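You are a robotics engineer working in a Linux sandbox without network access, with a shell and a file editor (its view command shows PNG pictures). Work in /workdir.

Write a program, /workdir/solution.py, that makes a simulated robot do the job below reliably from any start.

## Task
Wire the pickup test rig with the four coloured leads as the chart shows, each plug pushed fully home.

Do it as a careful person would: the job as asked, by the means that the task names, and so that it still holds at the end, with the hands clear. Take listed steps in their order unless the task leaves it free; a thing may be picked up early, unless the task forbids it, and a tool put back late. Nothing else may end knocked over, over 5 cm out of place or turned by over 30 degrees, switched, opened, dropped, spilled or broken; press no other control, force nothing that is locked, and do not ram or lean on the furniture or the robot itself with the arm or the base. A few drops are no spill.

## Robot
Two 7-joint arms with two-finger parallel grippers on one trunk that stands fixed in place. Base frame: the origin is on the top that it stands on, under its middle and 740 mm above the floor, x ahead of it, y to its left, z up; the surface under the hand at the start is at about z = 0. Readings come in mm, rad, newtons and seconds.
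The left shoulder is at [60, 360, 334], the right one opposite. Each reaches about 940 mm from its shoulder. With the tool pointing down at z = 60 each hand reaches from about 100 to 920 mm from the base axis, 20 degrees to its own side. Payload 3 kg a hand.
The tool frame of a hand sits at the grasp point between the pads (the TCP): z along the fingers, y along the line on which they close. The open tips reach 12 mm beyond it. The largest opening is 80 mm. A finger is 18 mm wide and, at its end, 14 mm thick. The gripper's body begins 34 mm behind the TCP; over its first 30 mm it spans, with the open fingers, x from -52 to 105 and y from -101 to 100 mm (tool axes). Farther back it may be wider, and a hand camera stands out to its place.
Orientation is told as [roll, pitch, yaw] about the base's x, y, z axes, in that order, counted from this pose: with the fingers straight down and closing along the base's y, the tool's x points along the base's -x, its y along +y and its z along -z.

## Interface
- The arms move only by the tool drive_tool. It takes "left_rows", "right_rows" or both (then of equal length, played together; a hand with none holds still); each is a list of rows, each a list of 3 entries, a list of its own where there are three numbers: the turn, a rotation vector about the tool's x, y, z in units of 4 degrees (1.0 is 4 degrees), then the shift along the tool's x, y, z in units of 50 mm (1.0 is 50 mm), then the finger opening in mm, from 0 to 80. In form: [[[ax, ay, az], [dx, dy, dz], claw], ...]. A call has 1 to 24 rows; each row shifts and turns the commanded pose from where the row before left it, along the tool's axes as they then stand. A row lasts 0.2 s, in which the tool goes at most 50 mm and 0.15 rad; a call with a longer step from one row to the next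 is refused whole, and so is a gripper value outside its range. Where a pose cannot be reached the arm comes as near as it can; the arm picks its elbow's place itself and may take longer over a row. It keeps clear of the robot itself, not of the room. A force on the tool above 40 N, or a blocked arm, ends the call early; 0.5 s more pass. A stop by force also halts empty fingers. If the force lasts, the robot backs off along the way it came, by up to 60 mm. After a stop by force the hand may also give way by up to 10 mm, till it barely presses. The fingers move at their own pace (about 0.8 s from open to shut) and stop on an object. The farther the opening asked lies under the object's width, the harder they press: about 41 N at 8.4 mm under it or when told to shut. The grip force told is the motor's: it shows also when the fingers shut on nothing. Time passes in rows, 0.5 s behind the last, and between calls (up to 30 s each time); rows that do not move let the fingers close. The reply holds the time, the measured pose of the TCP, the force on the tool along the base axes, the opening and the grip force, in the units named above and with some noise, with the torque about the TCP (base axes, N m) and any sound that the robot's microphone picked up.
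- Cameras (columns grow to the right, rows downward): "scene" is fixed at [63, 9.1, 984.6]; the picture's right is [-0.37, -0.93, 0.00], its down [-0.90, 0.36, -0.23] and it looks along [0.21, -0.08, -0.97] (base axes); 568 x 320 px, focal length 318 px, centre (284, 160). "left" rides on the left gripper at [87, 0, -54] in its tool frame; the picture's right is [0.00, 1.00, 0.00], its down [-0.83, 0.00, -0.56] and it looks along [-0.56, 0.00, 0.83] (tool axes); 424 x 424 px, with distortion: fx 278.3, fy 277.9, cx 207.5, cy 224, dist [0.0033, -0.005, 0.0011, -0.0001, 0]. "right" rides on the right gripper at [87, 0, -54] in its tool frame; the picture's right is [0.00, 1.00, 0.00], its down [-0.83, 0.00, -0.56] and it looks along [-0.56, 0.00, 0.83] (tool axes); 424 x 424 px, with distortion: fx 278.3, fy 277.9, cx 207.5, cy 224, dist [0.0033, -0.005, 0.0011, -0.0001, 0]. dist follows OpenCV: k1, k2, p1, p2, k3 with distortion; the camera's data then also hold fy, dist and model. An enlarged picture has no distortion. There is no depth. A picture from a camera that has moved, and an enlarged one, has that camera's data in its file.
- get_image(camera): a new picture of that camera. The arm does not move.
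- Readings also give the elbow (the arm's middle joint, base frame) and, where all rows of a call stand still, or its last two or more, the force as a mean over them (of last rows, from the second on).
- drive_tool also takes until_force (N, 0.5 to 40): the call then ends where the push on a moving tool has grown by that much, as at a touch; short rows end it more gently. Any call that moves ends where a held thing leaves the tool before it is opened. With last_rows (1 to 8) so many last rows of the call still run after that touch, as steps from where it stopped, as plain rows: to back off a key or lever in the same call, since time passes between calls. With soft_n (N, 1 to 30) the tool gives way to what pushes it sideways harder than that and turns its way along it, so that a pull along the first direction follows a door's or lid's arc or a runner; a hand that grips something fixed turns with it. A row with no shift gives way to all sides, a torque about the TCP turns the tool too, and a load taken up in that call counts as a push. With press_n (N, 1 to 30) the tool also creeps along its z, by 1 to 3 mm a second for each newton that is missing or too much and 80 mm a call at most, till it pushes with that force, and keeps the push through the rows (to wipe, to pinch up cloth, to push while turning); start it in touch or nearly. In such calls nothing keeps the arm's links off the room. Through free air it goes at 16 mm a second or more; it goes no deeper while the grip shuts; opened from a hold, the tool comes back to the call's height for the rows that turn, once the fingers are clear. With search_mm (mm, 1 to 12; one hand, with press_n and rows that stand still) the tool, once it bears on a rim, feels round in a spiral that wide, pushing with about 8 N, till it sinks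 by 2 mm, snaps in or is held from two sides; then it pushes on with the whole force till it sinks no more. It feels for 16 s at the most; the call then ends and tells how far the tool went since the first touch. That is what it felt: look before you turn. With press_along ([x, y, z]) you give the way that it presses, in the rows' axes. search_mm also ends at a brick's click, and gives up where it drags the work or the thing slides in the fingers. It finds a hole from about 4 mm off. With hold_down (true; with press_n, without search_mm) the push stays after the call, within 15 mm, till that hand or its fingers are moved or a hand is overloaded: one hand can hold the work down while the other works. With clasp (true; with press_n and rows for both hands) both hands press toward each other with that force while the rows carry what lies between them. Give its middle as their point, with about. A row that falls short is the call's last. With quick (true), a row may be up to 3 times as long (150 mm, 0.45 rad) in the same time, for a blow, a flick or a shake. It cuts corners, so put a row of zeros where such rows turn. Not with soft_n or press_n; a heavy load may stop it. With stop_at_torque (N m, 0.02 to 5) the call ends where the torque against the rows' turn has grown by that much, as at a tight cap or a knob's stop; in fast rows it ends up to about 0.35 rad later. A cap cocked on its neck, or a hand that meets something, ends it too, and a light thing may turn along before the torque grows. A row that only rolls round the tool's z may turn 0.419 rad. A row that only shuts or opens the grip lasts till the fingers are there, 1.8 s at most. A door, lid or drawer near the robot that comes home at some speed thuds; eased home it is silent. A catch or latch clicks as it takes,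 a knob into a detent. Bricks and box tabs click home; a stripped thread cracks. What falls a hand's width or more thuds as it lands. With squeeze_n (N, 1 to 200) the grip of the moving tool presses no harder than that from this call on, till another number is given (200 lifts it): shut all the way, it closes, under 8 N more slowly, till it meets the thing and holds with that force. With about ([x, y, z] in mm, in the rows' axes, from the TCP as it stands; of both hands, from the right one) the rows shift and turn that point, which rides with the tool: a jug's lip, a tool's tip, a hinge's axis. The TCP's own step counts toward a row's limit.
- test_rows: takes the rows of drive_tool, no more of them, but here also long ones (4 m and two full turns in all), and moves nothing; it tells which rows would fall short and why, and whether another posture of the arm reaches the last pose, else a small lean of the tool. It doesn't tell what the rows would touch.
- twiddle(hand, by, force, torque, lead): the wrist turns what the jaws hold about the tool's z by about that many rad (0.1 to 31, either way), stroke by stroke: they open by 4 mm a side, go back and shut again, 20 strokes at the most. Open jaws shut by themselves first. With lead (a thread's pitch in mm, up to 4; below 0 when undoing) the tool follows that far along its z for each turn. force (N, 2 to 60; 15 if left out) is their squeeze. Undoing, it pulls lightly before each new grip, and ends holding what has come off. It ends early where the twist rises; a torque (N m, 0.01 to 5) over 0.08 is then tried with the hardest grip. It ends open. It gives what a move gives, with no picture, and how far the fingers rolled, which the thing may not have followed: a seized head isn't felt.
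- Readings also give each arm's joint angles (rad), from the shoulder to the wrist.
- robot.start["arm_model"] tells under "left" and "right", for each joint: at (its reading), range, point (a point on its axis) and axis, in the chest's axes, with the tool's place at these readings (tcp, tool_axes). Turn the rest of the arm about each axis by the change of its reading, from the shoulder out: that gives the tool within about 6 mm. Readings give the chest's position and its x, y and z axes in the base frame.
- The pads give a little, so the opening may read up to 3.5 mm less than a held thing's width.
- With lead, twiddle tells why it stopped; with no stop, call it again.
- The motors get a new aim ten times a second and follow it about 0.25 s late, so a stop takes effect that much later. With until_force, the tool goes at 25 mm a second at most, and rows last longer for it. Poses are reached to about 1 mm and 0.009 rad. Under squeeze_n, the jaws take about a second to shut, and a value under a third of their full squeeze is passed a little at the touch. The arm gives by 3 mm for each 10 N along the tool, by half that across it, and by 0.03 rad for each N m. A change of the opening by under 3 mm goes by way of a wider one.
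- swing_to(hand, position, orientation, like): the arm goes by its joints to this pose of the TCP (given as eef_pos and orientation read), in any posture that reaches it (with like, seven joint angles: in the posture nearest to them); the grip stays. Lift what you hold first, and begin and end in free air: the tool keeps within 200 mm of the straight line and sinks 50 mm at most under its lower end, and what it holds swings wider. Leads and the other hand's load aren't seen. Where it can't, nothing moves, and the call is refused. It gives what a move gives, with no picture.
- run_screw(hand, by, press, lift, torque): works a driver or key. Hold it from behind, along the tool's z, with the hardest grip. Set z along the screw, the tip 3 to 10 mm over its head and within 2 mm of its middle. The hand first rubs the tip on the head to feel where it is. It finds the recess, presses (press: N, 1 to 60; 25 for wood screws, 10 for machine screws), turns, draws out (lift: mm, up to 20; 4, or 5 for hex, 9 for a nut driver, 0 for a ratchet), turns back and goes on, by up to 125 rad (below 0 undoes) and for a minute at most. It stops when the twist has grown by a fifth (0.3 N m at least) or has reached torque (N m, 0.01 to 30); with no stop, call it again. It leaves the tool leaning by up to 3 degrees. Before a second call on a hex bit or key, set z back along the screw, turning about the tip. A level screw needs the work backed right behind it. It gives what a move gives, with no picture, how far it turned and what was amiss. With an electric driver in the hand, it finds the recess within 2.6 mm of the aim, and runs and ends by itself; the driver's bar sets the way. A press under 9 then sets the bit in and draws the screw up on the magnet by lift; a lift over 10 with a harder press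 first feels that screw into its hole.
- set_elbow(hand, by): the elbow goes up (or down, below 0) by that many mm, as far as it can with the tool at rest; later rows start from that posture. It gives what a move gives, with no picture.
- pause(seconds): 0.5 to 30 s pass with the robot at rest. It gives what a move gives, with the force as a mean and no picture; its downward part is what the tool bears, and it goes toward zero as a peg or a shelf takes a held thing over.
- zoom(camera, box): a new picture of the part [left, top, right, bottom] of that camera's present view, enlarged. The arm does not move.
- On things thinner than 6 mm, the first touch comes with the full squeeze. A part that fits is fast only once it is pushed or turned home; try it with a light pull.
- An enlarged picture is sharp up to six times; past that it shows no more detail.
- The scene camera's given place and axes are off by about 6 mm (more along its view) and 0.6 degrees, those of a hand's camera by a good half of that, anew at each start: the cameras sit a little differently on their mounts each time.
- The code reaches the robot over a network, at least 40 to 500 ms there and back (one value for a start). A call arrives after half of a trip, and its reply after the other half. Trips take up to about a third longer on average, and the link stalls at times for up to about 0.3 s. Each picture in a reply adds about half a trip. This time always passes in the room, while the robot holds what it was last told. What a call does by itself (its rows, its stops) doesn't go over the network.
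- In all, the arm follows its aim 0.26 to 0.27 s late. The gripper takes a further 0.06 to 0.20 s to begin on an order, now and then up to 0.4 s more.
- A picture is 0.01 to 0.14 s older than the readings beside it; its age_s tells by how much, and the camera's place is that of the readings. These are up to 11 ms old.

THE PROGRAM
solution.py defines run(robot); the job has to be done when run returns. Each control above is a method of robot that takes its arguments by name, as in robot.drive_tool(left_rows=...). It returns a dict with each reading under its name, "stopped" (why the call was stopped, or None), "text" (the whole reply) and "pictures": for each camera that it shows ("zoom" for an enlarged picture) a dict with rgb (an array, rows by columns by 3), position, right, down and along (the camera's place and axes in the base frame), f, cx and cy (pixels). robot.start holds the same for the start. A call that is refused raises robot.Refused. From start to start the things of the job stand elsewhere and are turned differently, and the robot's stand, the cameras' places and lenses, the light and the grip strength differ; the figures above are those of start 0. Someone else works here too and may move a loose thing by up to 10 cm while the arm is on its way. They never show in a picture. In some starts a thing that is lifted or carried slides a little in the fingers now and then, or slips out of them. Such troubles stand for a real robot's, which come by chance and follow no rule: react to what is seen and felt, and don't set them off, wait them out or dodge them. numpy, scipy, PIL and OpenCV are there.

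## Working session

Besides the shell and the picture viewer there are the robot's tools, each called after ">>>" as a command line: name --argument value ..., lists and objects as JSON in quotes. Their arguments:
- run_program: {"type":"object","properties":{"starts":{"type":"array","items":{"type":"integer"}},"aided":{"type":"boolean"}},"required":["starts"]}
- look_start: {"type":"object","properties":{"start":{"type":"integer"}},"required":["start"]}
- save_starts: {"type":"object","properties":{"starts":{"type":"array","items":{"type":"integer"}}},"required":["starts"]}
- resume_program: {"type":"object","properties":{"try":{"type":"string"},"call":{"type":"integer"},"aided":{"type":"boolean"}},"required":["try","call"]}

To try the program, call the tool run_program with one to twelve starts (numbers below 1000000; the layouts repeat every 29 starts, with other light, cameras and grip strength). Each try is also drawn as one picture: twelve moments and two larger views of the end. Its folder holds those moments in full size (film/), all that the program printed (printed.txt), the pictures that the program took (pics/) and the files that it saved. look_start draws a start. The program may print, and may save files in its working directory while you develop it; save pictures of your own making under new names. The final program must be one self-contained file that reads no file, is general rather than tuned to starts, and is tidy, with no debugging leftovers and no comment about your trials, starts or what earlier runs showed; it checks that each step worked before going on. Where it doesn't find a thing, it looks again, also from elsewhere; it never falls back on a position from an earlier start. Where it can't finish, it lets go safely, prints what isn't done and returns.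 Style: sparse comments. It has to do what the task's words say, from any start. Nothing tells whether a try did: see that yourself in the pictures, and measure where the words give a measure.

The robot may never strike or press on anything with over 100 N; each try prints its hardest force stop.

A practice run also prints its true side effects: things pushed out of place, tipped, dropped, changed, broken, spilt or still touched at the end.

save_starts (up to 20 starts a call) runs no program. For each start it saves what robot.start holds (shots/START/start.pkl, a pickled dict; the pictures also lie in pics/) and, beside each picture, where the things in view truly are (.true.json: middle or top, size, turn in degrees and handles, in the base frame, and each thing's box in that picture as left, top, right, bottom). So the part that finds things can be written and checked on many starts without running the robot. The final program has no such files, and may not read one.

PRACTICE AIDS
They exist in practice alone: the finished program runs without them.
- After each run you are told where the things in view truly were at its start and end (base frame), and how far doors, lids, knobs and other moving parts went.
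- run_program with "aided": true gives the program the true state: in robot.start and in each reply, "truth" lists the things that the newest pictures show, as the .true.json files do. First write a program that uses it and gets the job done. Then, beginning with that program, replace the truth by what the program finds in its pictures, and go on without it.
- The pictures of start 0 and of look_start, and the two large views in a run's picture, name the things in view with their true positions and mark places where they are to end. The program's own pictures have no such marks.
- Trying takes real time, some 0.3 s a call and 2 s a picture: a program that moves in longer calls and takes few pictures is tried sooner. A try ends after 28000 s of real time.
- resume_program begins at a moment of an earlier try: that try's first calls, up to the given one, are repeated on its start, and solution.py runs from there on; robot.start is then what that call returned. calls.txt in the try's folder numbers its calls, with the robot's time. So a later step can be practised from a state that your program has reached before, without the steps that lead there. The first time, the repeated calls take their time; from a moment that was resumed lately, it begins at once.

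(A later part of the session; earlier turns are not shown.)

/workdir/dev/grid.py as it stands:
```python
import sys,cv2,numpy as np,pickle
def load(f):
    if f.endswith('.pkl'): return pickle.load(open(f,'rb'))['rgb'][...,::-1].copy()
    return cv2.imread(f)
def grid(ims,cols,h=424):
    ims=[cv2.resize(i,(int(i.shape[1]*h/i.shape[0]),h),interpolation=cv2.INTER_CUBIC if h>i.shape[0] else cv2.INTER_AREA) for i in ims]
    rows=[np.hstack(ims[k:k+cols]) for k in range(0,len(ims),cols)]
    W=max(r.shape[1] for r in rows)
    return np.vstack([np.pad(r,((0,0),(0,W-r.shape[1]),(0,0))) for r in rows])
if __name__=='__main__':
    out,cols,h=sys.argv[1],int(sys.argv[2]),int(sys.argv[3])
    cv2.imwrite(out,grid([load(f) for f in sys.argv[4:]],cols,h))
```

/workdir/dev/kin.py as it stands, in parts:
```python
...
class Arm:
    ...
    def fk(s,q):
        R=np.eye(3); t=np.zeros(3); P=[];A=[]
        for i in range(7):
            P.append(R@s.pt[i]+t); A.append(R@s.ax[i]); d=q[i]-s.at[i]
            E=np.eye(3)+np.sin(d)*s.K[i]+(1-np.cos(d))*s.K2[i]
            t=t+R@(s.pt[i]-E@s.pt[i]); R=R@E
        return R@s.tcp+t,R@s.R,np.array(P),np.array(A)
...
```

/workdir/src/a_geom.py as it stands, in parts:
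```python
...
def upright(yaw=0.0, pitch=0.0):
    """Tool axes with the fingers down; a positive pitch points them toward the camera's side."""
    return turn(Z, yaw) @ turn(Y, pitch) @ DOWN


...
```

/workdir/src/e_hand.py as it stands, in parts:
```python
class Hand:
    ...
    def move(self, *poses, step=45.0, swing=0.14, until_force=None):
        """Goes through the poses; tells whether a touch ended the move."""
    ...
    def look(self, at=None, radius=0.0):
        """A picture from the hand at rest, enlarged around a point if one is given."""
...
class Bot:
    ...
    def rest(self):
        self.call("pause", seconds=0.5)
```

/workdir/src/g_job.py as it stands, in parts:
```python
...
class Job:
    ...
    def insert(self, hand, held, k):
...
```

View /workdir/runs/012_start0/film.png

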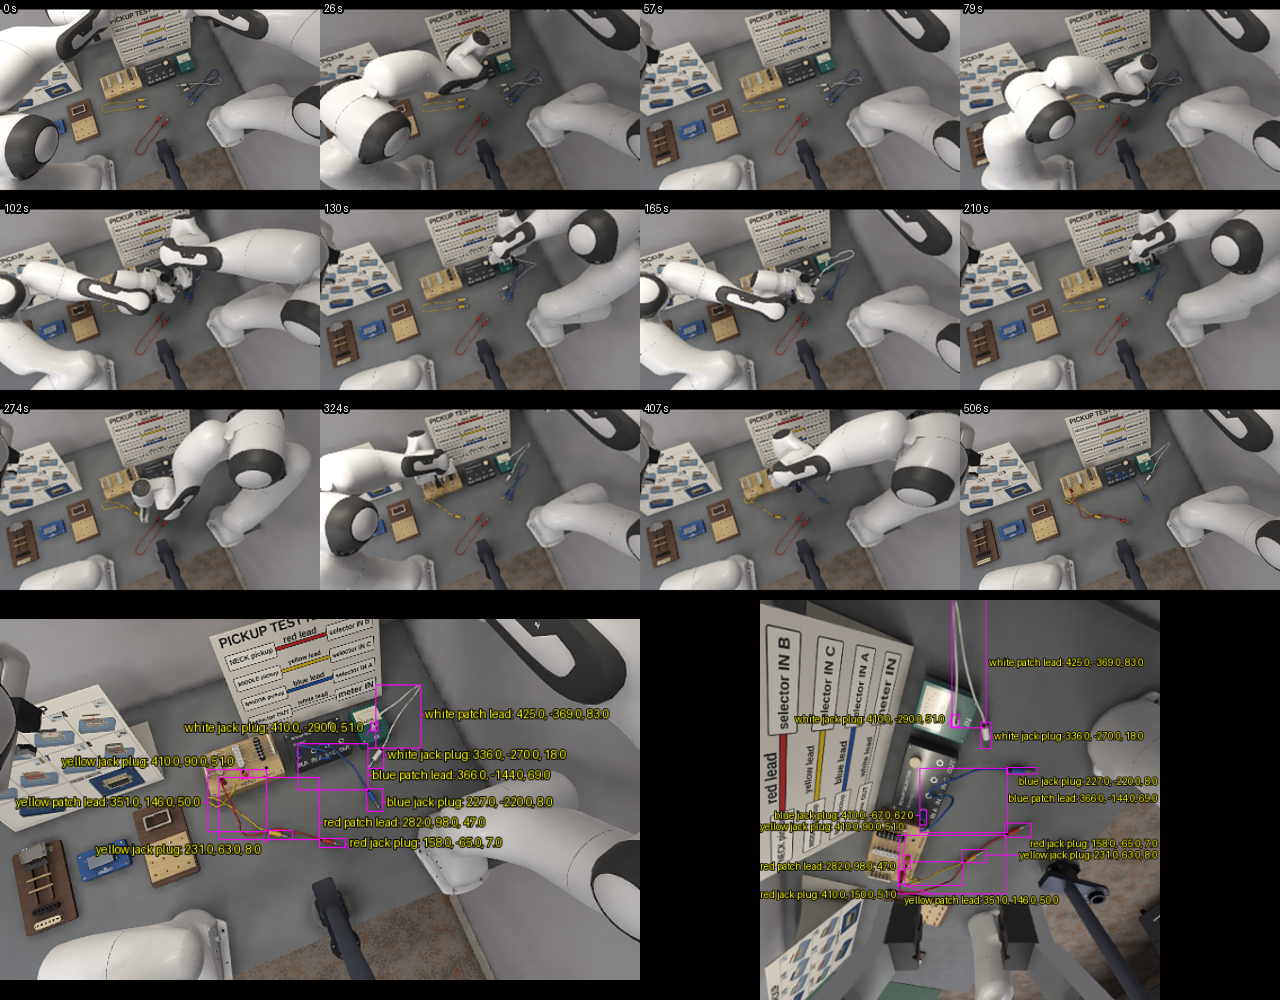

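```bash
cd /workdir; grep -n "leant\|blocked" runs/012_start0/log.txt | sed 's/joints allow[^]]*]//' | cut -c1-420; sed -n '151,400p' runs/012_start0/log.txt | grep -v "  \. \|look" | cut -c1-150 | head -60; cat > dev/t9.py <<'EOF'
import sys,pickle,numpy as np
sys.path.insert(0,'dev')
from kin import *
np.set_printoptions(precision=0,suppress=True,linewidth=170)
st=pickle.load(open('shots/0/start.pkl','rb')); a=Arm(st,'right')
for q in ([0.4,-0.6,-0.2,2.2,-0.1,1.5,-1.6],[-0.7,0.9,1.4,2.8,0,0,-0.8],[-0.7,0.8,1.5,2.8,0,0,-0.8],[0.1,-0.6,0,2.2,0,1.5,-1.8],[0.045,-0.419,0,2.454,0,1.107,0.044]):
    p,R,P,A=a.fk(np.array(q)); print(p,'el',P[2],P[3],'wr',P[4],'ax4',A[3]*100,'ax6',A[5]*100)
EOF
python3 dev/t9.py
```

```text
5:  4   9.5      . r 14  [ 421.8 -331.1  493.5] F [ 0.4 -0.6  0.7] g 79.8 q [ 0.4 -0.6 -0.2  2.2 -0.1  1.5 -1.6] right  the right forearm leant on something, up to 29 N stops so far: 1 stopped in row 14 (right hand): the arm was blocked (forearm on something outside); the commanded pose is now the measured one
142:156 251.2      . r 12  [283.3  43.3 165.9] F [-0.3 -0.3 -0.5] g 4.8 q [-0.7  0.9  1.4  2.8  0.  -0.  -0.8] right  the right forearm leant on something, up to 75 N hardest press of base, trunk or arm so far: 43 N stops so far: 2 stopped in row 12 (right hand): the arm was blocked (forearm on something outside); the commanded pose is now the measured one
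143:156 251.2 !! hand_over the right hand was stopped: stopped in row 12 (right hand): the arm was blocked (forearm on something outside); the commanded pose is now the measured one
144:156 251.2 !! wire the right hand was stopped: stopped in row 12 (right hand): the arm was blocked (forearm on something outside); the commanded pose is now the measured one
147:159 255.0      . r 12  [285.5  46.2 181.7] F [ 0.4 -0.1 -0.4] g 30.1 q [-0.7  0.8  1.5  2.8  0.   0.  -0.8] right  the right forearm leant on something, up to 110 N hardest press of base, trunk or arm so far: 43 N stops so far: 3 stopped in row 2 (right hand): the arm was blocked; the commanded pose is now the measured one
163 259.6 < find_plugs [[<white [  77.3 -290.4    6.7] [ 0.537 -0.843 -0.01 ] 0.61> <white [ 327.9 -257.     5.7] [-0.509  0.861  0.005] 0.51> <yellow
163 259.6 > plan_grasp [<yellow [279.5  22.6   9.7] [-0.385 -0.921 -0.053] 0.72> ]
164 259.6 < plan_grasp <G right [270.3   0.5  14.2] (24, 20, 1, 0, 0, 0)>
164 259.6 > pick [<G right [270.3   0.5  14.2] (24, 20, 1, 0, 0, 0)>]
174 283.2 < pick <yellow [-23.9  -0.    2.5] [1.    0.    0.011] 0.00>
174 283.2 > hand_over [right <yellow [-23.9  -0.    2.5] [1.    0.    0.011] 0.00> 40.0]
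191 304.8 < hand_over <yellow [-6.1  0.  16.6] [-0.383 -0.     0.924] 0.00>
191 304.8 > insert [left <yellow [-6.1  0.  16.6] [-0.383 -0.     0.924] 0.00> 1]
206 329.0 > wire [blue]
206 329.0 > find_plugs []
209 330.1 < find_plugs [[<white [ 405.  -372.2    6.7] [ 0.004  1.    -0.029] 0.76> <yellow [231.7  61.1  10.1] [-0.612 -0.768 -0.19 ] 0.70> <blue [ 2
209 330.1 > plan_grasp [<blue [ 258.1 -224.8   12.6] [-0.488  0.873  0.001] 0.75> ]
210 330.1 < plan_grasp <G left [ 246.4 -203.9   18.4] (24, 20, 1, 0, 0, 0)>
210 330.1 > pick [<G left [ 246.4 -203.9   18.4] (24, 20, 1, 0, 0, 0)>]
211 346.3 !! pick the left hand fell short
211 346.3 !! wire the left hand fell short
214 352.7 > wire [blue]
214 352.7 > find_plugs []
217 353.8 < find_plugs [[<white [  77.7 -293.9    6.9] [ 0.541 -0.841 -0.007] 0.57> <yellow [233.7  64.8  10. ] [-0.501 -0.865  0.036] 0.59> <blue [ 2
217 353.8 > plan_grasp [<blue [ 257.7 -224.4   12.3] [-0.497  0.867  0.022] 0.77> ]
218 353.8 < plan_grasp <G left [ 245.7 -203.6   18.6] (24, 20, 1, 0, 0, 0)>
218 353.8 > pick [<G left [ 245.7 -203.6   18.6] (24, 20, 1, 0, 0, 0)>]
227 377.0 < pick <blue [-23.4  -0.    3.3] [ 1.     0.    -0.011] 0.00>
227 377.0 > hand_over [left <blue [-23.4  -0.    3.3] [ 1.     0.    -0.011] 0.00> -40.0]
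246 404.0 < hand_over <blue [-7.4  0.  16.5] [-0.402 -0.     0.915] 0.00>
246 404.0 > insert [right <blue [-7.4  0.  16.5] [-0.402 -0.     0.915] 0.00> 3]
257 416.6 !! insert the plug did not go in
257 416.6 !! wire the plug did not go in
261 424.2 > wire [red]
261 424.2 > find_plugs []
264 425.3 < find_plugs [[<white [  72.3 -286.9    7.1] [ 0.583 -0.812 -0.02 ] 0.58> <white [ 329.1 -258.4    8.3] [-0.51   0.86   0.005] 0.54> <yellow
264 425.3 > plan_grasp [<red [190.5 -41.9  10.8] [ 0.515 -0.857  0.015] 0.74> ]
265 425.3 < plan_grasp <G right [202.9 -62.5  16.9] (24, 20, 1, 0, 0, 0)>
265 425.3 > pick [<G right [202.9 -62.5  16.9] (24, 20, 1, 0, 0, 0)>]
273 443.3 < pick <red [-23.4  -0.    3.4] [1.    0.    0.022] 0.00>
273 443.3 > hand_over [right <red [-23.4  -0.    3.4] [1.    0.    0.022] 0.00> 40.0]
289 464.0 < hand_over <red [-6.8  0.  15.3] [-0.368  0.     0.93 ] 0.00>
289 464.0 > insert [left <red [-6.8  0.  15.3] [-0.368  0.     0.93 ] 0.00> 0]
311 495.1 > wire [red]
311 495.1 > find_plugs []
314 496.2 < find_plugs [[<white [ 404.5 -369.8    7.3] [ 0.023  1.    -0.012] 0.76> <blue [ 225.9 -220.6    9.5] [-0.963 -0.241 -0.117] 0.79> <red [40
314 496.2 > plan_grasp [<red [407.  205.6   6.2] [ 0.074 -0.995 -0.063] 0.80> ]
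314 496.2 !! wire no plug can be taken
316 506.2 real 922
[ 433. -311.  504.] el [-104. -430.  595.] [ -36. -419.  640.] wr [ 342. -336.  708.] ax4 [-23.  97.  11.] ax6 [-24.  97.   1.]
[266.  35. 161.] el [ 250. -519.  530.] [ 309. -463.  519.] wr [ 256. -153.  284.] ax4 [-36.  52.  77.] ax6 [-36.  52.  77.]
[259.  48. 184.] el [ 234. -506.  554.] [ 290. -446.  550.] wr [ 247. -140.  307.] ax4 [-49.  50.  72.] ax6 [-49.  50.  72.]
[ 431. -323.  509.] el [-117. -378.  595.] [ -50. -371.  641.] wr [ 335. -332.  713.] ax4 [-10.  99.  -0.] ax6 [-10.  99.  -0.]
[ 475. -341.  351.] el [ -68. -366.  623.] [   7. -362.  656.] wr [ 387. -345.  558.] ax4 [ -5. 100.  -0.] ax6 [ -5. 100.  -0.]
```

```bash
cd /workdir; cat > dev/m1.py <<'EOF'
def main(job):
    bot=job.bot
    for hand in bot.hands:
        tcp,axes=hand.pose; hand.claw=80.
        hand.move((np.array([tcp[0]-20,tcp[1],380]),axes))
    bot.left.move((np.array([420.,330,400]),upright()))
    r=bot.right
    for p,R in (([400,-250,420],upright(90,70)),([400,-200,350],upright(90,60)),([300,-200,400],upright(60,75))):
        r.move((np.array(p,float),R)); bot.rest(); r.look()
    r.move((np.array([450.,-340,380]),upright()))
    l=bot.left
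    for p,R in (([420,60,420],upright(90,90)),([330,60,450],upright(75,100))):
        l.move((np.array(p,float),R)); bot.rest(); l.look()
EOF
python3 dev/grid.py v/re5.png 3 320 $(for s in 0 3 7 12 16 20 23 25 28; do echo shots/$s/pics/000_scene.png; done)
```

```text
(no output)
```

View /workdir/v/re5.png

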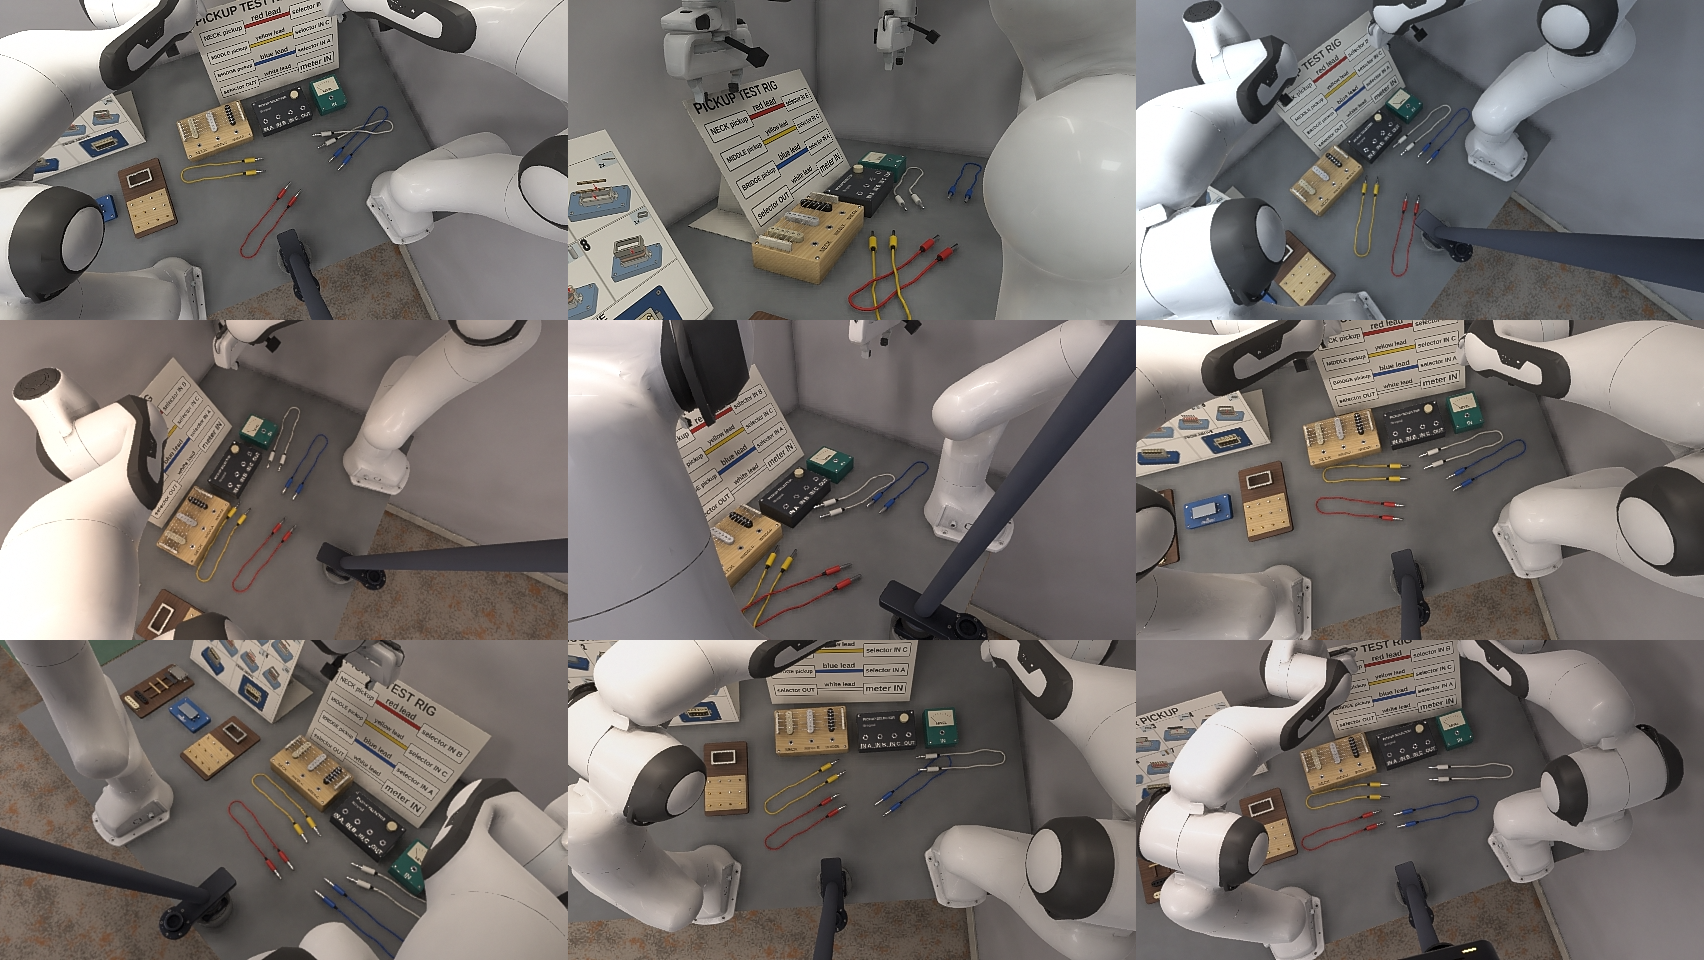

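```bash
cd /workdir && cat mk.sh && wc -l src/*.py dev/*.py
```

```text
#!/bin/bash
# mk.sh [extra files]: builds solution.py with the development wrapper
cat src/*.py dev/debug.py "$@" > solution.py; python3 -m py_compile solution.py
   89 src/a_geom.py
   86 src/b_view.py
   88 src/c_rig.py
  120 src/d_plug.py
  137 src/e_hand.py
   35 src/f_grasp.py
  223 src/g_job.py
   49 dev/base.py
   68 dev/debug.py
   32 dev/e1.py
   23 dev/e2.py
   45 dev/e3.py
   16 dev/e4.py
   22 dev/e5.py
   20 dev/e6.py
   36 dev/e7.py
   12 dev/grid.py
   23 dev/k1.py
   15 dev/k2.py
   92 dev/kin.py
   13 dev/m1.py
   17 dev/m2.py
   14 dev/t1.py
   33 dev/t2.py
   51 dev/t3.py
   35 dev/t4.py
   35 dev/t5.py
   16 dev/t6.py
   29 dev/t7.py
   17 dev/t8.py
    7 dev/t9.py
 1498 total
```

```bash
cd /workdir && cat src/a_geom.py src/b_view.py src/c_rig.py
```

```text
"""Wires the pickup test rig as its chart shows.

One hand lifts a plug by its shaft, the other takes it by the barrel and pushes it into the socket.
Lengths are in mm, in the base frame unless said otherwise.
"""
import itertools

import cv2
import numpy as np
from scipy.optimize import least_squares
from scipy.spatial.transform import Rotation

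X, Y, Z = np.eye(3)
DOWN = np.diag([-1.0, 1.0, -1.0])

# The plug along its axis, counted from its middle toward the tip.
TIP, BARREL_FRONT, BARREL_REAR, TAIL = 36.0, 8.0, -26.0, -36.0
BARREL_R, SHAFT_R = 7.0, 3.2

# The rig in its own frame: x away from the robot, y along the row of sockets.
SOCKET_Z = 45.0
SOCKET_Y = np.array([220.0, 160, 100, 3, -39, -81, -123, -220])
RIG_BOXES = np.array([
    [[-31, 54, 0], [101, 266, 45]], [[-35, -146, 0], [76, 21, 45]], [[-35, -266, 0], [74, -177, 45]],
    [[22, 58, 0], [96, 262, 58]], [[35, -127, 0], [65, -97, 64]]], float)


class Trouble(Exception):
    """A step did not work out."""


def unit(v):
    v = np.asarray(v, float)
    return v / (np.linalg.norm(v, axis=-1, keepdims=True) + 1e-12)


def spin(vector):
    return Rotation.from_rotvec(vector).as_matrix()


def turn(axis, degrees):
    return spin(unit(axis) * np.radians(degrees))


def frame(z, x):
    z = unit(z)
    x = unit(x - z * (x @ z))
    return np.column_stack([x, np.cross(z, x), z])


def upright(yaw=0.0, pitch=0.0):
    """Tool axes with the fingers down; a positive pitch points them toward the camera's side."""
    return turn(Z, yaw) @ turn(Y, pitch) @ DOWN


def angle_between(a, b):
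    return np.degrees(np.linalg.norm(Rotation.from_matrix(a.T @ b).as_rotvec()))


def box_distance(points, boxes):
    gap = np.maximum(boxes[:, 0] - points[..., None, :], points[..., None, :] - boxes[:, 1])
    return (np.linalg.norm(np.maximum(gap, 0), axis=-1) + np.minimum(gap.max(-1), 0)).min(-1)


def segment_distance(points, a, b):
    t = np.clip((points - a) @ (b - a) / ((b - a) @ (b - a)), 0, 1)
    return np.linalg.norm(points - a - t[..., None] * (b - a), axis=-1)


def hand_boxes(gap):
    """The hand in its tool frame; the first six boxes are the fingers."""
    g = gap / 2
    finger = [[[-9, g, -7], [9, g + 14, 11.8]], [[-10, g + 5, -20], [10, g + 20, -7]],
              [[-11, g + 9, -36], [11, g + 26, -20]]]
    other = [[[a[0], -b[1], a[2]], [b[0], -a[1], b[2]]] for a, b in finger]
    body = [[[-23, -101, -105], [23, 101, -35]], [[-52, -17, -88], [-23, 17, -43]],
            [[76, -14, -86], [112, 14, -49]], [[23, -10, -100], [90, 10, -72]], [[-44, -44, -260], [44, 44, -105]]]
    return np.array(finger + other + body, float)


def surface_points(boxes, step=8.0):
    points = []
    for low, high in boxes:
        axes = [np.linspace(a, b, int(np.ceil((b - a) / step)) + 1) for a, b in zip(low, high)]
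        grid = np.stack(np.meshgrid(*axes), -1).reshape(-1, 3)
        points.append(grid[((grid == low) | (grid == high)).any(1)])
    return np.vstack(points)


class Camera:
    """A hand camera: its lens, its seat in the tool frame and the colour in which it sees the table."""

    def __init__(self, picture, tcp, axes):
        self.f = picture["f"]
        self.centre = np.array([picture["cx"], picture["cy"]])
        self.size = np.array(picture["rgb"].shape[1::-1])
        seat = np.column_stack([picture[k] for k in ("right", "down", "along")])
        self.axes = Rotation.from_matrix(axes.T @ seat).as_matrix()
        self.place = axes.T @ (picture["position"] - tcp)
        self.grey = np.full(3, 110.0)


class View:
    """A picture with the poses that both hands had; the first of them carried the camera."""

    def __init__(self, picture, camera, hands):
        self.rgb, self.f = picture["rgb"], picture["f"]
        self.centre = np.array([picture["cx"], picture["cy"]])
        self.camera, self.hands = camera, hands
        self.tcp, self.tool = hands[0][:2]
        self.maps = {}

    @property
    def eye(self):
        return self.tcp + self.tool @ self.camera.place

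    @property
    def axes(self):
        return self.tool @ self.camera.axes

    def project(self, points):
        d = (points - self.eye) @ self.axes
        return self.centre + self.f * d[..., :2] / np.maximum(d[..., 2:], 1e-3)

    def at_height(self, pixels, z):
        flat = (pixels - self.centre) / self.f
        ray = np.concatenate([flat, np.ones_like(flat[..., :1])], -1) @ self.axes.T
        return self.eye + ray * (z - self.eye[2]) / np.minimum(ray[..., 2:], -1e-3)

    def sample(self, image, points, mode=cv2.INTER_LINEAR):
        """The image at a two-dimensional array of points."""
        return cv2.remap(image, self.project(points).astype(np.float32), None, mode, borderMode=cv2.BORDER_REPLICATE)

    def frames(self, points, border=2):
        pixels = self.project(points)
        return ((pixels > border) & (pixels < np.array(self.rgb.shape[1::-1]) - 1 - border)).all(-1)

    def sees(self, points, border=2):
        """Which points lie in the picture with no hand in front of them."""
        seen = self.frames(points, border)
        for tcp, tool, gap in self.hands:
            boxes = hand_boxes(gap)[:8 if tcp is self.tcp else None]
            eye = (self.eye - tcp) @ tool
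            ray = ((points - self.eye) @ tool)[..., None, :] + 1e-9
            for low, high in boxes:
                t = np.stack([low - eye, high - eye]) / ray
                enter, leave = t.min(-2).max(-1), t.max(-2).min(-1)
                seen &= ~((enter < leave) & (enter < 1) & (leave > 0))
        return seen

    def map(self, name):
        """How much each pixel looks like a lead's colour or like black: about 0 for the table, 1 for a match."""
        if name not in self.maps:
            rgb = cv2.GaussianBlur(self.rgb.astype(np.float32), (0, 0), 0.6) / self.camera.grey.astype(np.float32)
            r, g, b = np.moveaxis(np.log(rgb + 0.06), -1, 0)
            low, high = np.minimum(np.minimum(r, g), b), np.maximum(np.maximum(r, g), b)
            self.maps = {
                "red": ramp(r - g, 0.25, 0.75),
                "yellow": ramp(g - b, 0.4, 0.9) * ramp(r - g, 0.65, 0.45) * ramp(r - g, -0.15, 0.0),
                "blue": ramp(b - g, 0.12, 0.42),
                "white": 2 * (low - 0.1) - 2 * ramp(high - low, 0.2, 0.5) * np.maximum(low, 0),
                "black": ramp(high, -0.25, -0.75),
                "light": (r + g + b) / 3}
        return self.maps[name]


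def ramp(value, zero, one):
    return np.clip((value - zero) / (one - zero), 0, 1)


def level_grid(xs, ys, z):
    x, y = np.meshgrid(xs, ys, indexing="ij")
    return np.stack([x, y, np.full_like(x, z)], -1)


class Rig:
    def __init__(self, x, y, yaw):
        self.origin, self.yaw, self.axes = np.array([x, y, 0.0]), yaw, turn(Z, yaw)
        self.sockets = self.to_base(np.array([[0, along, SOCKET_Z] for along in SOCKET_Y]))

    def to_base(self, points):
        return self.origin + np.asarray(points, float) @ self.axes.T

    def to_rig(self, points):
        return (points - self.origin) @ self.axes

    def distance(self, points):
        return box_distance(self.to_rig(points), RIG_BOXES)


def hole_scores(view, grid, step):
    """How much each grid point looks like a hole that is darker than its nut all the way round."""
    light = cv2.GaussianBlur(view.sample(view.map("light"), grid, cv2.INTER_CUBIC), (0, 0), 0.4 / step)
    n = int(7 / step)
    y, x = np.mgrid[-n:n + 1, -n:n + 1] * step
    radius, bearing = np.hypot(x, y), np.arctan2(y, x)
    scores = []
    for k in range(8):
        sector = np.cos(bearing - k * np.pi / 4) > 0.9
        nut = sector & (radius > 4.3) & (radius < 5.9)
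        hole = sector & (radius < 3.0) | (radius < 1.2)
        scores.append(cv2.filter2D(light, -1, (nut / nut.sum() - hole / hole.sum()).astype(np.float32)))
    return np.sort(scores, 0)[:3].mean(0)


def find_rig(view):
    grid = level_grid(np.arange(240.0, 620), np.arange(-560.0, 440), SOCKET_Z)
    scores = np.clip(cv2.dilate(hole_scores(view, grid, 1.0), np.ones((5, 5))), 0, 1) * view.frames(grid, 8)
    scores, grid = cv2.GaussianBlur(scores.astype(np.float32), (0, 0), 1)[::2, ::2], grid[::2, ::2]
    best = (0.0, None)
    for yaw in np.arange(-20, 20.1, 0.5):
        shifts = SOCKET_Y[:, None] * turn(Z, yaw)[:2, 1] / 2
        total = sum(cv2.warpAffine(scores, np.array([[1, 0, -dy], [0, 1, -dx]]), scores.shape[::-1])
                    for dx, dy in shifts)
        top = np.unravel_index(total.argmax(), total.shape)
        if total[top] > best[0]:
            best = (total[top], Rig(*grid[top][:2], yaw))
    return best[1] if best[0] > 3.8 else None


def find_hole(view, near, reach):
    """The pixel of the socket hole within reach of a point, or None."""
    if not view.sees(near + np.array([[6, 6, 0], [6, -6, 0], [-6, 6, 0], [-6, -6, 0]]), 4).all():
        return None
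    offsets = np.arange(-reach - 8, reach + 8.1, 0.25)
    grid = level_grid(near[0] + offsets, near[1] + offsets, SOCKET_Z)
    scores = hole_scores(view, grid, 0.25) * (np.linalg.norm(grid - near, axis=-1) < reach + 1.5)
    top = np.unravel_index(scores.argmax(), scores.shape)
    if scores[top] < 0.4 or np.linalg.norm(grid[top] - near) > reach:
        return None
    weight = np.clip(scores - 0.8 * scores[top], 0, None) * (np.linalg.norm(grid - grid[top], axis=-1) < 2.5)
    return view.project((grid * weight[..., None]).sum((0, 1)) / weight.sum())


def calibrate(views, rig):
    """Fits the seats of the cameras and the place of the rig to the socket holes in all views."""
    cameras = list(dict.fromkeys(view.camera for view in views))
    given = [(camera.place, camera.axes) for camera in cameras]

    def apply(x):
        for camera, (place, axes), change in zip(cameras, given, x[3:].reshape(-1, 6)):
            camera.place, camera.axes = place + 4 * change[:3], axes @ spin(0.006 * change[3:])
        return Rig(*x[:3])

    def misses(x):
        sockets = apply(x).sockets
        return np.array([view.at_height(pixel, SOCKET_Z)[:2] - sockets[k, :2] for view, k, pixel in holes])

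    x = np.r_[rig.origin[:2], rig.yaw, np.zeros(6 * len(cameras))]
    for reach in (14, 3):
        sockets = apply(x).sockets
        holes = [(view, k, find_hole(view, socket, reach)) for view in views for k, socket in enumerate(sockets)]
        holes = [hole for hole in holes if hole[2] is not None]
        if len(holes) < 6:
            break
        x = least_squares(lambda x: np.r_[misses(x).ravel() / 0.2, x[3:]], x, loss="soft_l1").x
    good = [hole for hole, miss in zip(holes, misses(x)) if np.linalg.norm(miss) < 0.8]
    if len({k for _, k, _ in good}) < 6 or any(sum(v.camera is c for v, _, _ in good) < 10 for c in cameras):
        apply(np.zeros_like(x))
        return None
    return apply(x)
```

```bash
cd /workdir && cat src/d_plug.py src/e_hand.py
```

```text
class Plug:
    def __init__(self, colour, middle, axis, score=0.0):
        self.colour, self.middle, self.axis, self.score = colour, middle, unit(axis), score

    def at(self, along):
        return self.middle + along * self.axis

    def distance(self, points):
        return np.minimum(segment_distance(points, self.at(TAIL + 4), self.at(BARREL_FRONT - 4)) - BARREL_R,
                          segment_distance(points, self.at(0), self.at(TIP - SHAFT_R)) - SHAFT_R)


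def outline_probes(blur):
    """Pairs of points just in and outside the barrel's outline: along the axis, across it, and toward the end rim."""
    inner, outer = [], []
    for d, side in itertools.product((0.5 * blur, 1.5 * blur), (-1, 1)):
        for along in np.linspace(BARREL_REAR + 2, BARREL_FRONT - 2, 7):
            inner.append([along, side * (BARREL_R - d), 0])
            outer.append([along, side * (BARREL_R + d), 0])
        for end, way in ((BARREL_FRONT, 1), (BARREL_REAR, -1)):
            for across in (4.6, 5.6):
                rim = way * np.sqrt(BARREL_R ** 2 - across ** 2)
                inner.append([end - way * d, side * across, rim])
                outer.append([end + way * d, side * across, rim])
    return np.array(inner), np.array(outer)


BODY_PROBES = np.array([[s, n, 0] for s in np.linspace(-22, 4, 6) for n in (-4, 0, 4)])
TAIL_PROBES = np.array([[s, n, 0] for s in (-30, -32, -34) for n in (-1.3, 1.3)])
SHAFT_PROBES = np.array([[s, n, 0] for s in (16, 22, 28, 33) for n in (-1.3, 1.3)])


def probe_points(view, middles, axes, probes):
    sight = unit(middles - view.eye)
    across = unit(np.cross(axes, sight))
    depth = np.cross(across, axes)
    rim = -depth * np.sign((depth * sight).sum(-1, keepdims=True) * (axes * sight).sum(-1, keepdims=True))
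    return middles[:, None] + probes @ np.stack([axes, across, rim], 1)


def plug_scores(view, colour, middles, axes, blur, around=None):
    """How well plugs at these poses fit the view (about 1 at best), and how much of them it shows."""
    inner, outer = outline_probes(blur)
    groups = [inner, outer, BODY_PROBES, TAIL_PROBES, SHAFT_PROBES]
    cuts = np.cumsum([len(group) for group in groups])[:-1]
    probes = np.vstack(groups)
    points = probe_points(view, middles, axes, probes)
    seen = view.sees(points if around is None else probe_points(view, around.middle[None], around.axis[None], probes))
    values = np.split(view.sample(view.map(colour), points), cuts, 1)
    black = np.split(view.sample(view.map("black"), points), cuts, 1)
    seen = np.split(seen, cuts, 1)
    ground = np.median(values[1], 1, keepdims=True)
    terms = [(0.55, np.clip(values[0] - values[1], -1, 1), seen[0] & seen[1]),
             (0.2, 2 * ramp(values[2] - ground, 0, 0.8) - 1, seen[2]),
             (0.2, black[3] - ramp(values[3], 0, 1), seen[3]), (0.05, 1 - 2 * black[4], seen[4])]
    return (sum(weight * (value * shown).mean(1) for weight, value, shown in terms),
            sum(weight * shown.mean(1) for weight, _, shown in terms))


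def refine(plug, views, shifts, tilts, rounds=6):
    """The best fit near a pose; the rows of shifts (mm) and tilts (rad) span the freedom that it has."""
    random = np.random.default_rng(0)
    shifts, tilts = np.array(shifts, float), np.array(tilts, float)
    start = plug
    mean = np.zeros(len(shifts) + len(tilts))
    spread = np.eye(len(mean))

    def poses(x):
        return start.middle + x[:, :len(shifts)] @ shifts, unit(start.axis + x[:, len(shifts):] @ tilts)

    for blur in np.geomspace(2.0, 0.8, rounds):
        x = random.multivariate_normal(mean, spread, 300)
        total = sum(plug_scores(view, plug.colour, *poses(x), blur, plug)[0] for view in views)
        best = x[np.argsort(0.004 * (x ** 2).sum(1) - total)[:25]]
        mean, spread = best.mean(0), 1.5 * np.cov(best.T) + 1e-4 * np.eye(len(mean))
        plug = Plug(plug.colour, *(v[0] for v in poses(mean[None])))
    fits = np.array([plug_scores(view, plug.colour, plug.middle[None], plug.axis[None], 1.6) for view in views])
    plug.score = fits[:, 0].sum() / max(fits[:, 1].sum(), 0.7)
    return plug


def lying_plugs(view, colour, allowed, height=BARREL_R):
    """The plugs of one colour that lie level at about this height, best first."""
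    grid = level_grid(np.arange(0.0, 640, 1.5), np.arange(-520.0, 420, 1.5), height)
    disc = cv2.getStructuringElement(cv2.MORPH_ELLIPSE, (7, 7)).astype(np.float32)
    filled = cv2.filter2D(np.maximum(view.sample(view.map(colour), grid), -0.5), -1, disc / disc.sum())
    bumps = cv2.morphologyEx(filled, cv2.MORPH_TOPHAT, np.ones((27, 27))) * (filled > 0.3) * view.frames(grid)
    seeds, bumps = grid[::2, ::2].reshape(-1, 3), (bumps * allowed(grid))[::2, ::2].ravel()
    seeds = seeds[np.argsort(-bumps)[:min(2500, (bumps > 0.6).sum())]]
    if not len(seeds):
        return []
    bearings = np.radians(np.arange(0, 360, 12))
    axes = np.tile(np.column_stack([np.cos(bearings), np.sin(bearings), 0 * bearings]), (len(seeds), 1))
    barrels = np.repeat(seeds, len(bearings), 0)
    middles = barrels - axes * (BARREL_FRONT + BARREL_REAR) / 2
    scores = np.concatenate([rough_scores(view, colour, middles[i:i + 6000], axes[i:i + 6000])
                             for i in range(0, len(axes), 6000)])
    found = []
    for _ in range(6):
        k = scores.argmax()
        if scores[k] < 0.35:
            break
        side = np.cross(Z, axes[k])
        plug = refine(Plug(colour, middles[k], axes[k]), [view], [2.5 * axes[k], 1.5 * side], [0.1 * side])
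        scores[Plug(colour, middles[k], axes[k]).distance(barrels) < 3] = 0
        if plug.score > 0.5 and all(np.linalg.norm(plug.at(-9) - other.at(-9)) > 10 for other in found):
            found.append(plug)
    return sorted(found, key=lambda plug: -plug.score)


def rough_scores(view, colour, middles, axes):
    inside = [[s, n, 0] for s in (-23, -9, 5) for n in (-3.5, 3.5)]
    outside = [[s, n, 0] for s in (-21, -9, 3) for n in (-10, 10)] + [[s, n, 0] for s in (-30, 12) for n in (-5, 5)]
    points = probe_points(view, middles, axes, np.array(inside + outside + [[-30, 0, 0], [-33, 0, 0]], float))
    values, black = view.sample(view.map(colour), points), view.sample(view.map("black"), points[:, -2:])
    ground = np.median(values[:, 6:16], 1, keepdims=True)
    values = ramp(values - np.minimum(ground, 0.3), 0, 0.8)
    return 0.75 * (values[:, :6].mean(1) - values[:, 6:16].mean(1)) + 0.25 * black.mean(1)


class Hand:
    def __init__(self, bot, name, side):
        self.bot, self.name, self.side = bot, name, side
        self.claw = float(np.clip(self.gap, 0, 80))
        self.aim = self.pose
        self.shoulder = np.array([60.0, 360 * side, 334])
        self.camera = Camera(bot.reading["pictures"][name], *self.pose)

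    @property
    def pose(self):
        tcp, angles = (self.bot.reading[f"{self.name}_{key}"] for key in ("eef_pos", "orientation"))
        return np.array(tcp, float), Rotation.from_euler("xyz", angles).as_matrix() @ DOWN

    @property
    def gap(self):
        return self.bot.reading[f"{self.name}_finger_gap"]

    @property
    def force(self):
        return np.array(self.bot.reading[f"{self.name}_force"])

    @property
    def other(self):
        return self.bot.right if self is self.bot.left else self.bot.left

    def rows(self, poses, step, swing):
        rows, (tcp, axes) = [], self.aim
        for goal, goal_axes in poses:
            twist, shift = Rotation.from_matrix(axes.T @ goal_axes).as_rotvec(), goal - tcp
            n = max(1, int(np.ceil(max(np.linalg.norm(shift) / step, np.linalg.norm(twist) / swing))))
            rows += [[(np.degrees(twist) / 4 / n).tolist(), (shift @ axes @ spin(twist * i / n) / 50 / n).tolist(),
                      self.claw] for i in range(n)]
            tcp, axes = goal, goal_axes
        return rows

    def still(self, count=1):
        return [[[0, 0, 0], [0, 0, 0], self.claw]] * count

    def drive(self, rows, **options):
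        return self.bot.call("drive_tool", **{f"{self.name}_rows": rows}, **options)

    def move(self, *poses, step=45.0, swing=0.14, until_force=None):
        """Goes through the poses; tells whether a touch ended the move."""
        rows = self.rows(poses, step, swing)
        options = {"until_force": until_force} if until_force else {}
        for i in range(0, len(rows), 24):
            reply = self.drive(rows[i:i + 24], **options)
            if reply["stopped"]:
                self.aim = self.pose
                if until_force:
                    return True
                raise Trouble(f"the {self.name} hand was stopped: {reply['stopped']}")
        self.aim = poses[-1]
        tcp, axes = self.pose
        if np.linalg.norm(tcp - self.aim[0]) > 9 or angle_between(axes, self.aim[1]) > 3:
            self.aim = self.pose
            raise Trouble(f"the {self.name} hand fell short")
        return False

    def shift(self, by, **options):
        return self.move((self.aim[0] + by, self.aim[1]), **options)

    def settle(self, tolerance=0.7):
        """Takes out what is left between the aim and the measured pose."""
        goal = self.aim
        for _ in range(4):
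            self.bot.call("pause", seconds=0.5)
            if np.linalg.norm(self.pose[0] - goal[0]) < tolerance and angle_between(self.pose[1], goal[1]) < 0.7:
                break
            self.aim = self.pose
            self.move(goal)

    def set_claw(self, gap):
        self.claw = float(gap)
        self.drive(self.still())

    def elbow_room(self, tcp, axes):
        """How far the wrist stays from the shoulder; the elbow folds no tighter than to about 210 mm."""
        reach = tcp - 207 * axes[:, 2] - self.shoulder
        along = reach @ axes[:, 2]
        return np.hypot(along, np.linalg.norm(reach - along * axes[:, 2]) - 88)

    def can_reach(self, *poses):
        reply = self.bot.robot.test_rows(**{f"{self.name}_rows": self.rows(poses, 150, 0.6)})
        return "short" not in reply["text"]

    def park(self):
        """Waits high on its own side, elbow up, the camera toward the table."""
        pose = np.array([420.0, 330 * self.side, 500]), upright(-110 * self.side)
        tcp, axes = self.aim
        try:
            if np.linalg.norm(tcp - pose[0]) > 5:
                self.move(*([(tcp + (170 - tcp[2]) * Z, axes)] if tcp[2] < 160 else []), pose)
            if abs(self.bot.reading[f"{self.name}_joint angles"][2]) < 0.35:
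                return
        except Trouble:
            pass
        angles = Rotation.from_matrix(pose[1] @ DOWN).as_euler("xyz")
        self.bot.call("swing_to", hand=self.name, position=pose[0].tolist(), orientation=angles.tolist(),
                      like=[0.08, -0.6, 0, 2.2, 0, 1.5, -1.85])
        self.aim = pose

    def look(self, at=None, radius=0.0):
        """A picture from the hand at rest, enlarged around a point if one is given."""
        camera, (tcp, axes) = self.camera, self.pose
        half = camera.size.min() / 2
        middle = camera.size / 2
        if at is not None:
            d = ((at - tcp) @ axes - camera.place) @ camera.axes
            half = np.clip(camera.f * radius * np.linalg.norm(d) / d[2] ** 2, half / 6, half)
            middle = np.clip(camera.centre + camera.f * d[:2] / d[2], half, camera.size - half)
        box = [int(round(v)) for v in (*(middle - half), *(middle + half))]
        picture = self.bot.robot.zoom(camera=self.name, box=box)["pictures"]["zoom"]
        return View(picture, camera, [(*hand.pose, hand.gap) for hand in (self, self.other)])

    def aiming(self, target, distance, axes):
        """The pose from which the camera looks straight at a point."""
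        return target - axes @ (distance * self.camera.axes[:, 2] + self.camera.place), axes


class Bot:
    def __init__(self, robot):
        self.robot, self.reading = robot, robot.start
        self.left, self.right = Hand(self, "left", 1), Hand(self, "right", -1)
        self.hands = [self.left, self.right]

    def call(self, tool, **arguments):
        try:
            self.reading = getattr(self.robot, tool)(**arguments)
        except self.robot.Refused as refusal:
            raise Trouble(f"{tool} was refused: {refusal}") from None
        return self.reading

    def rest(self):
        self.call("pause", seconds=0.5)
```

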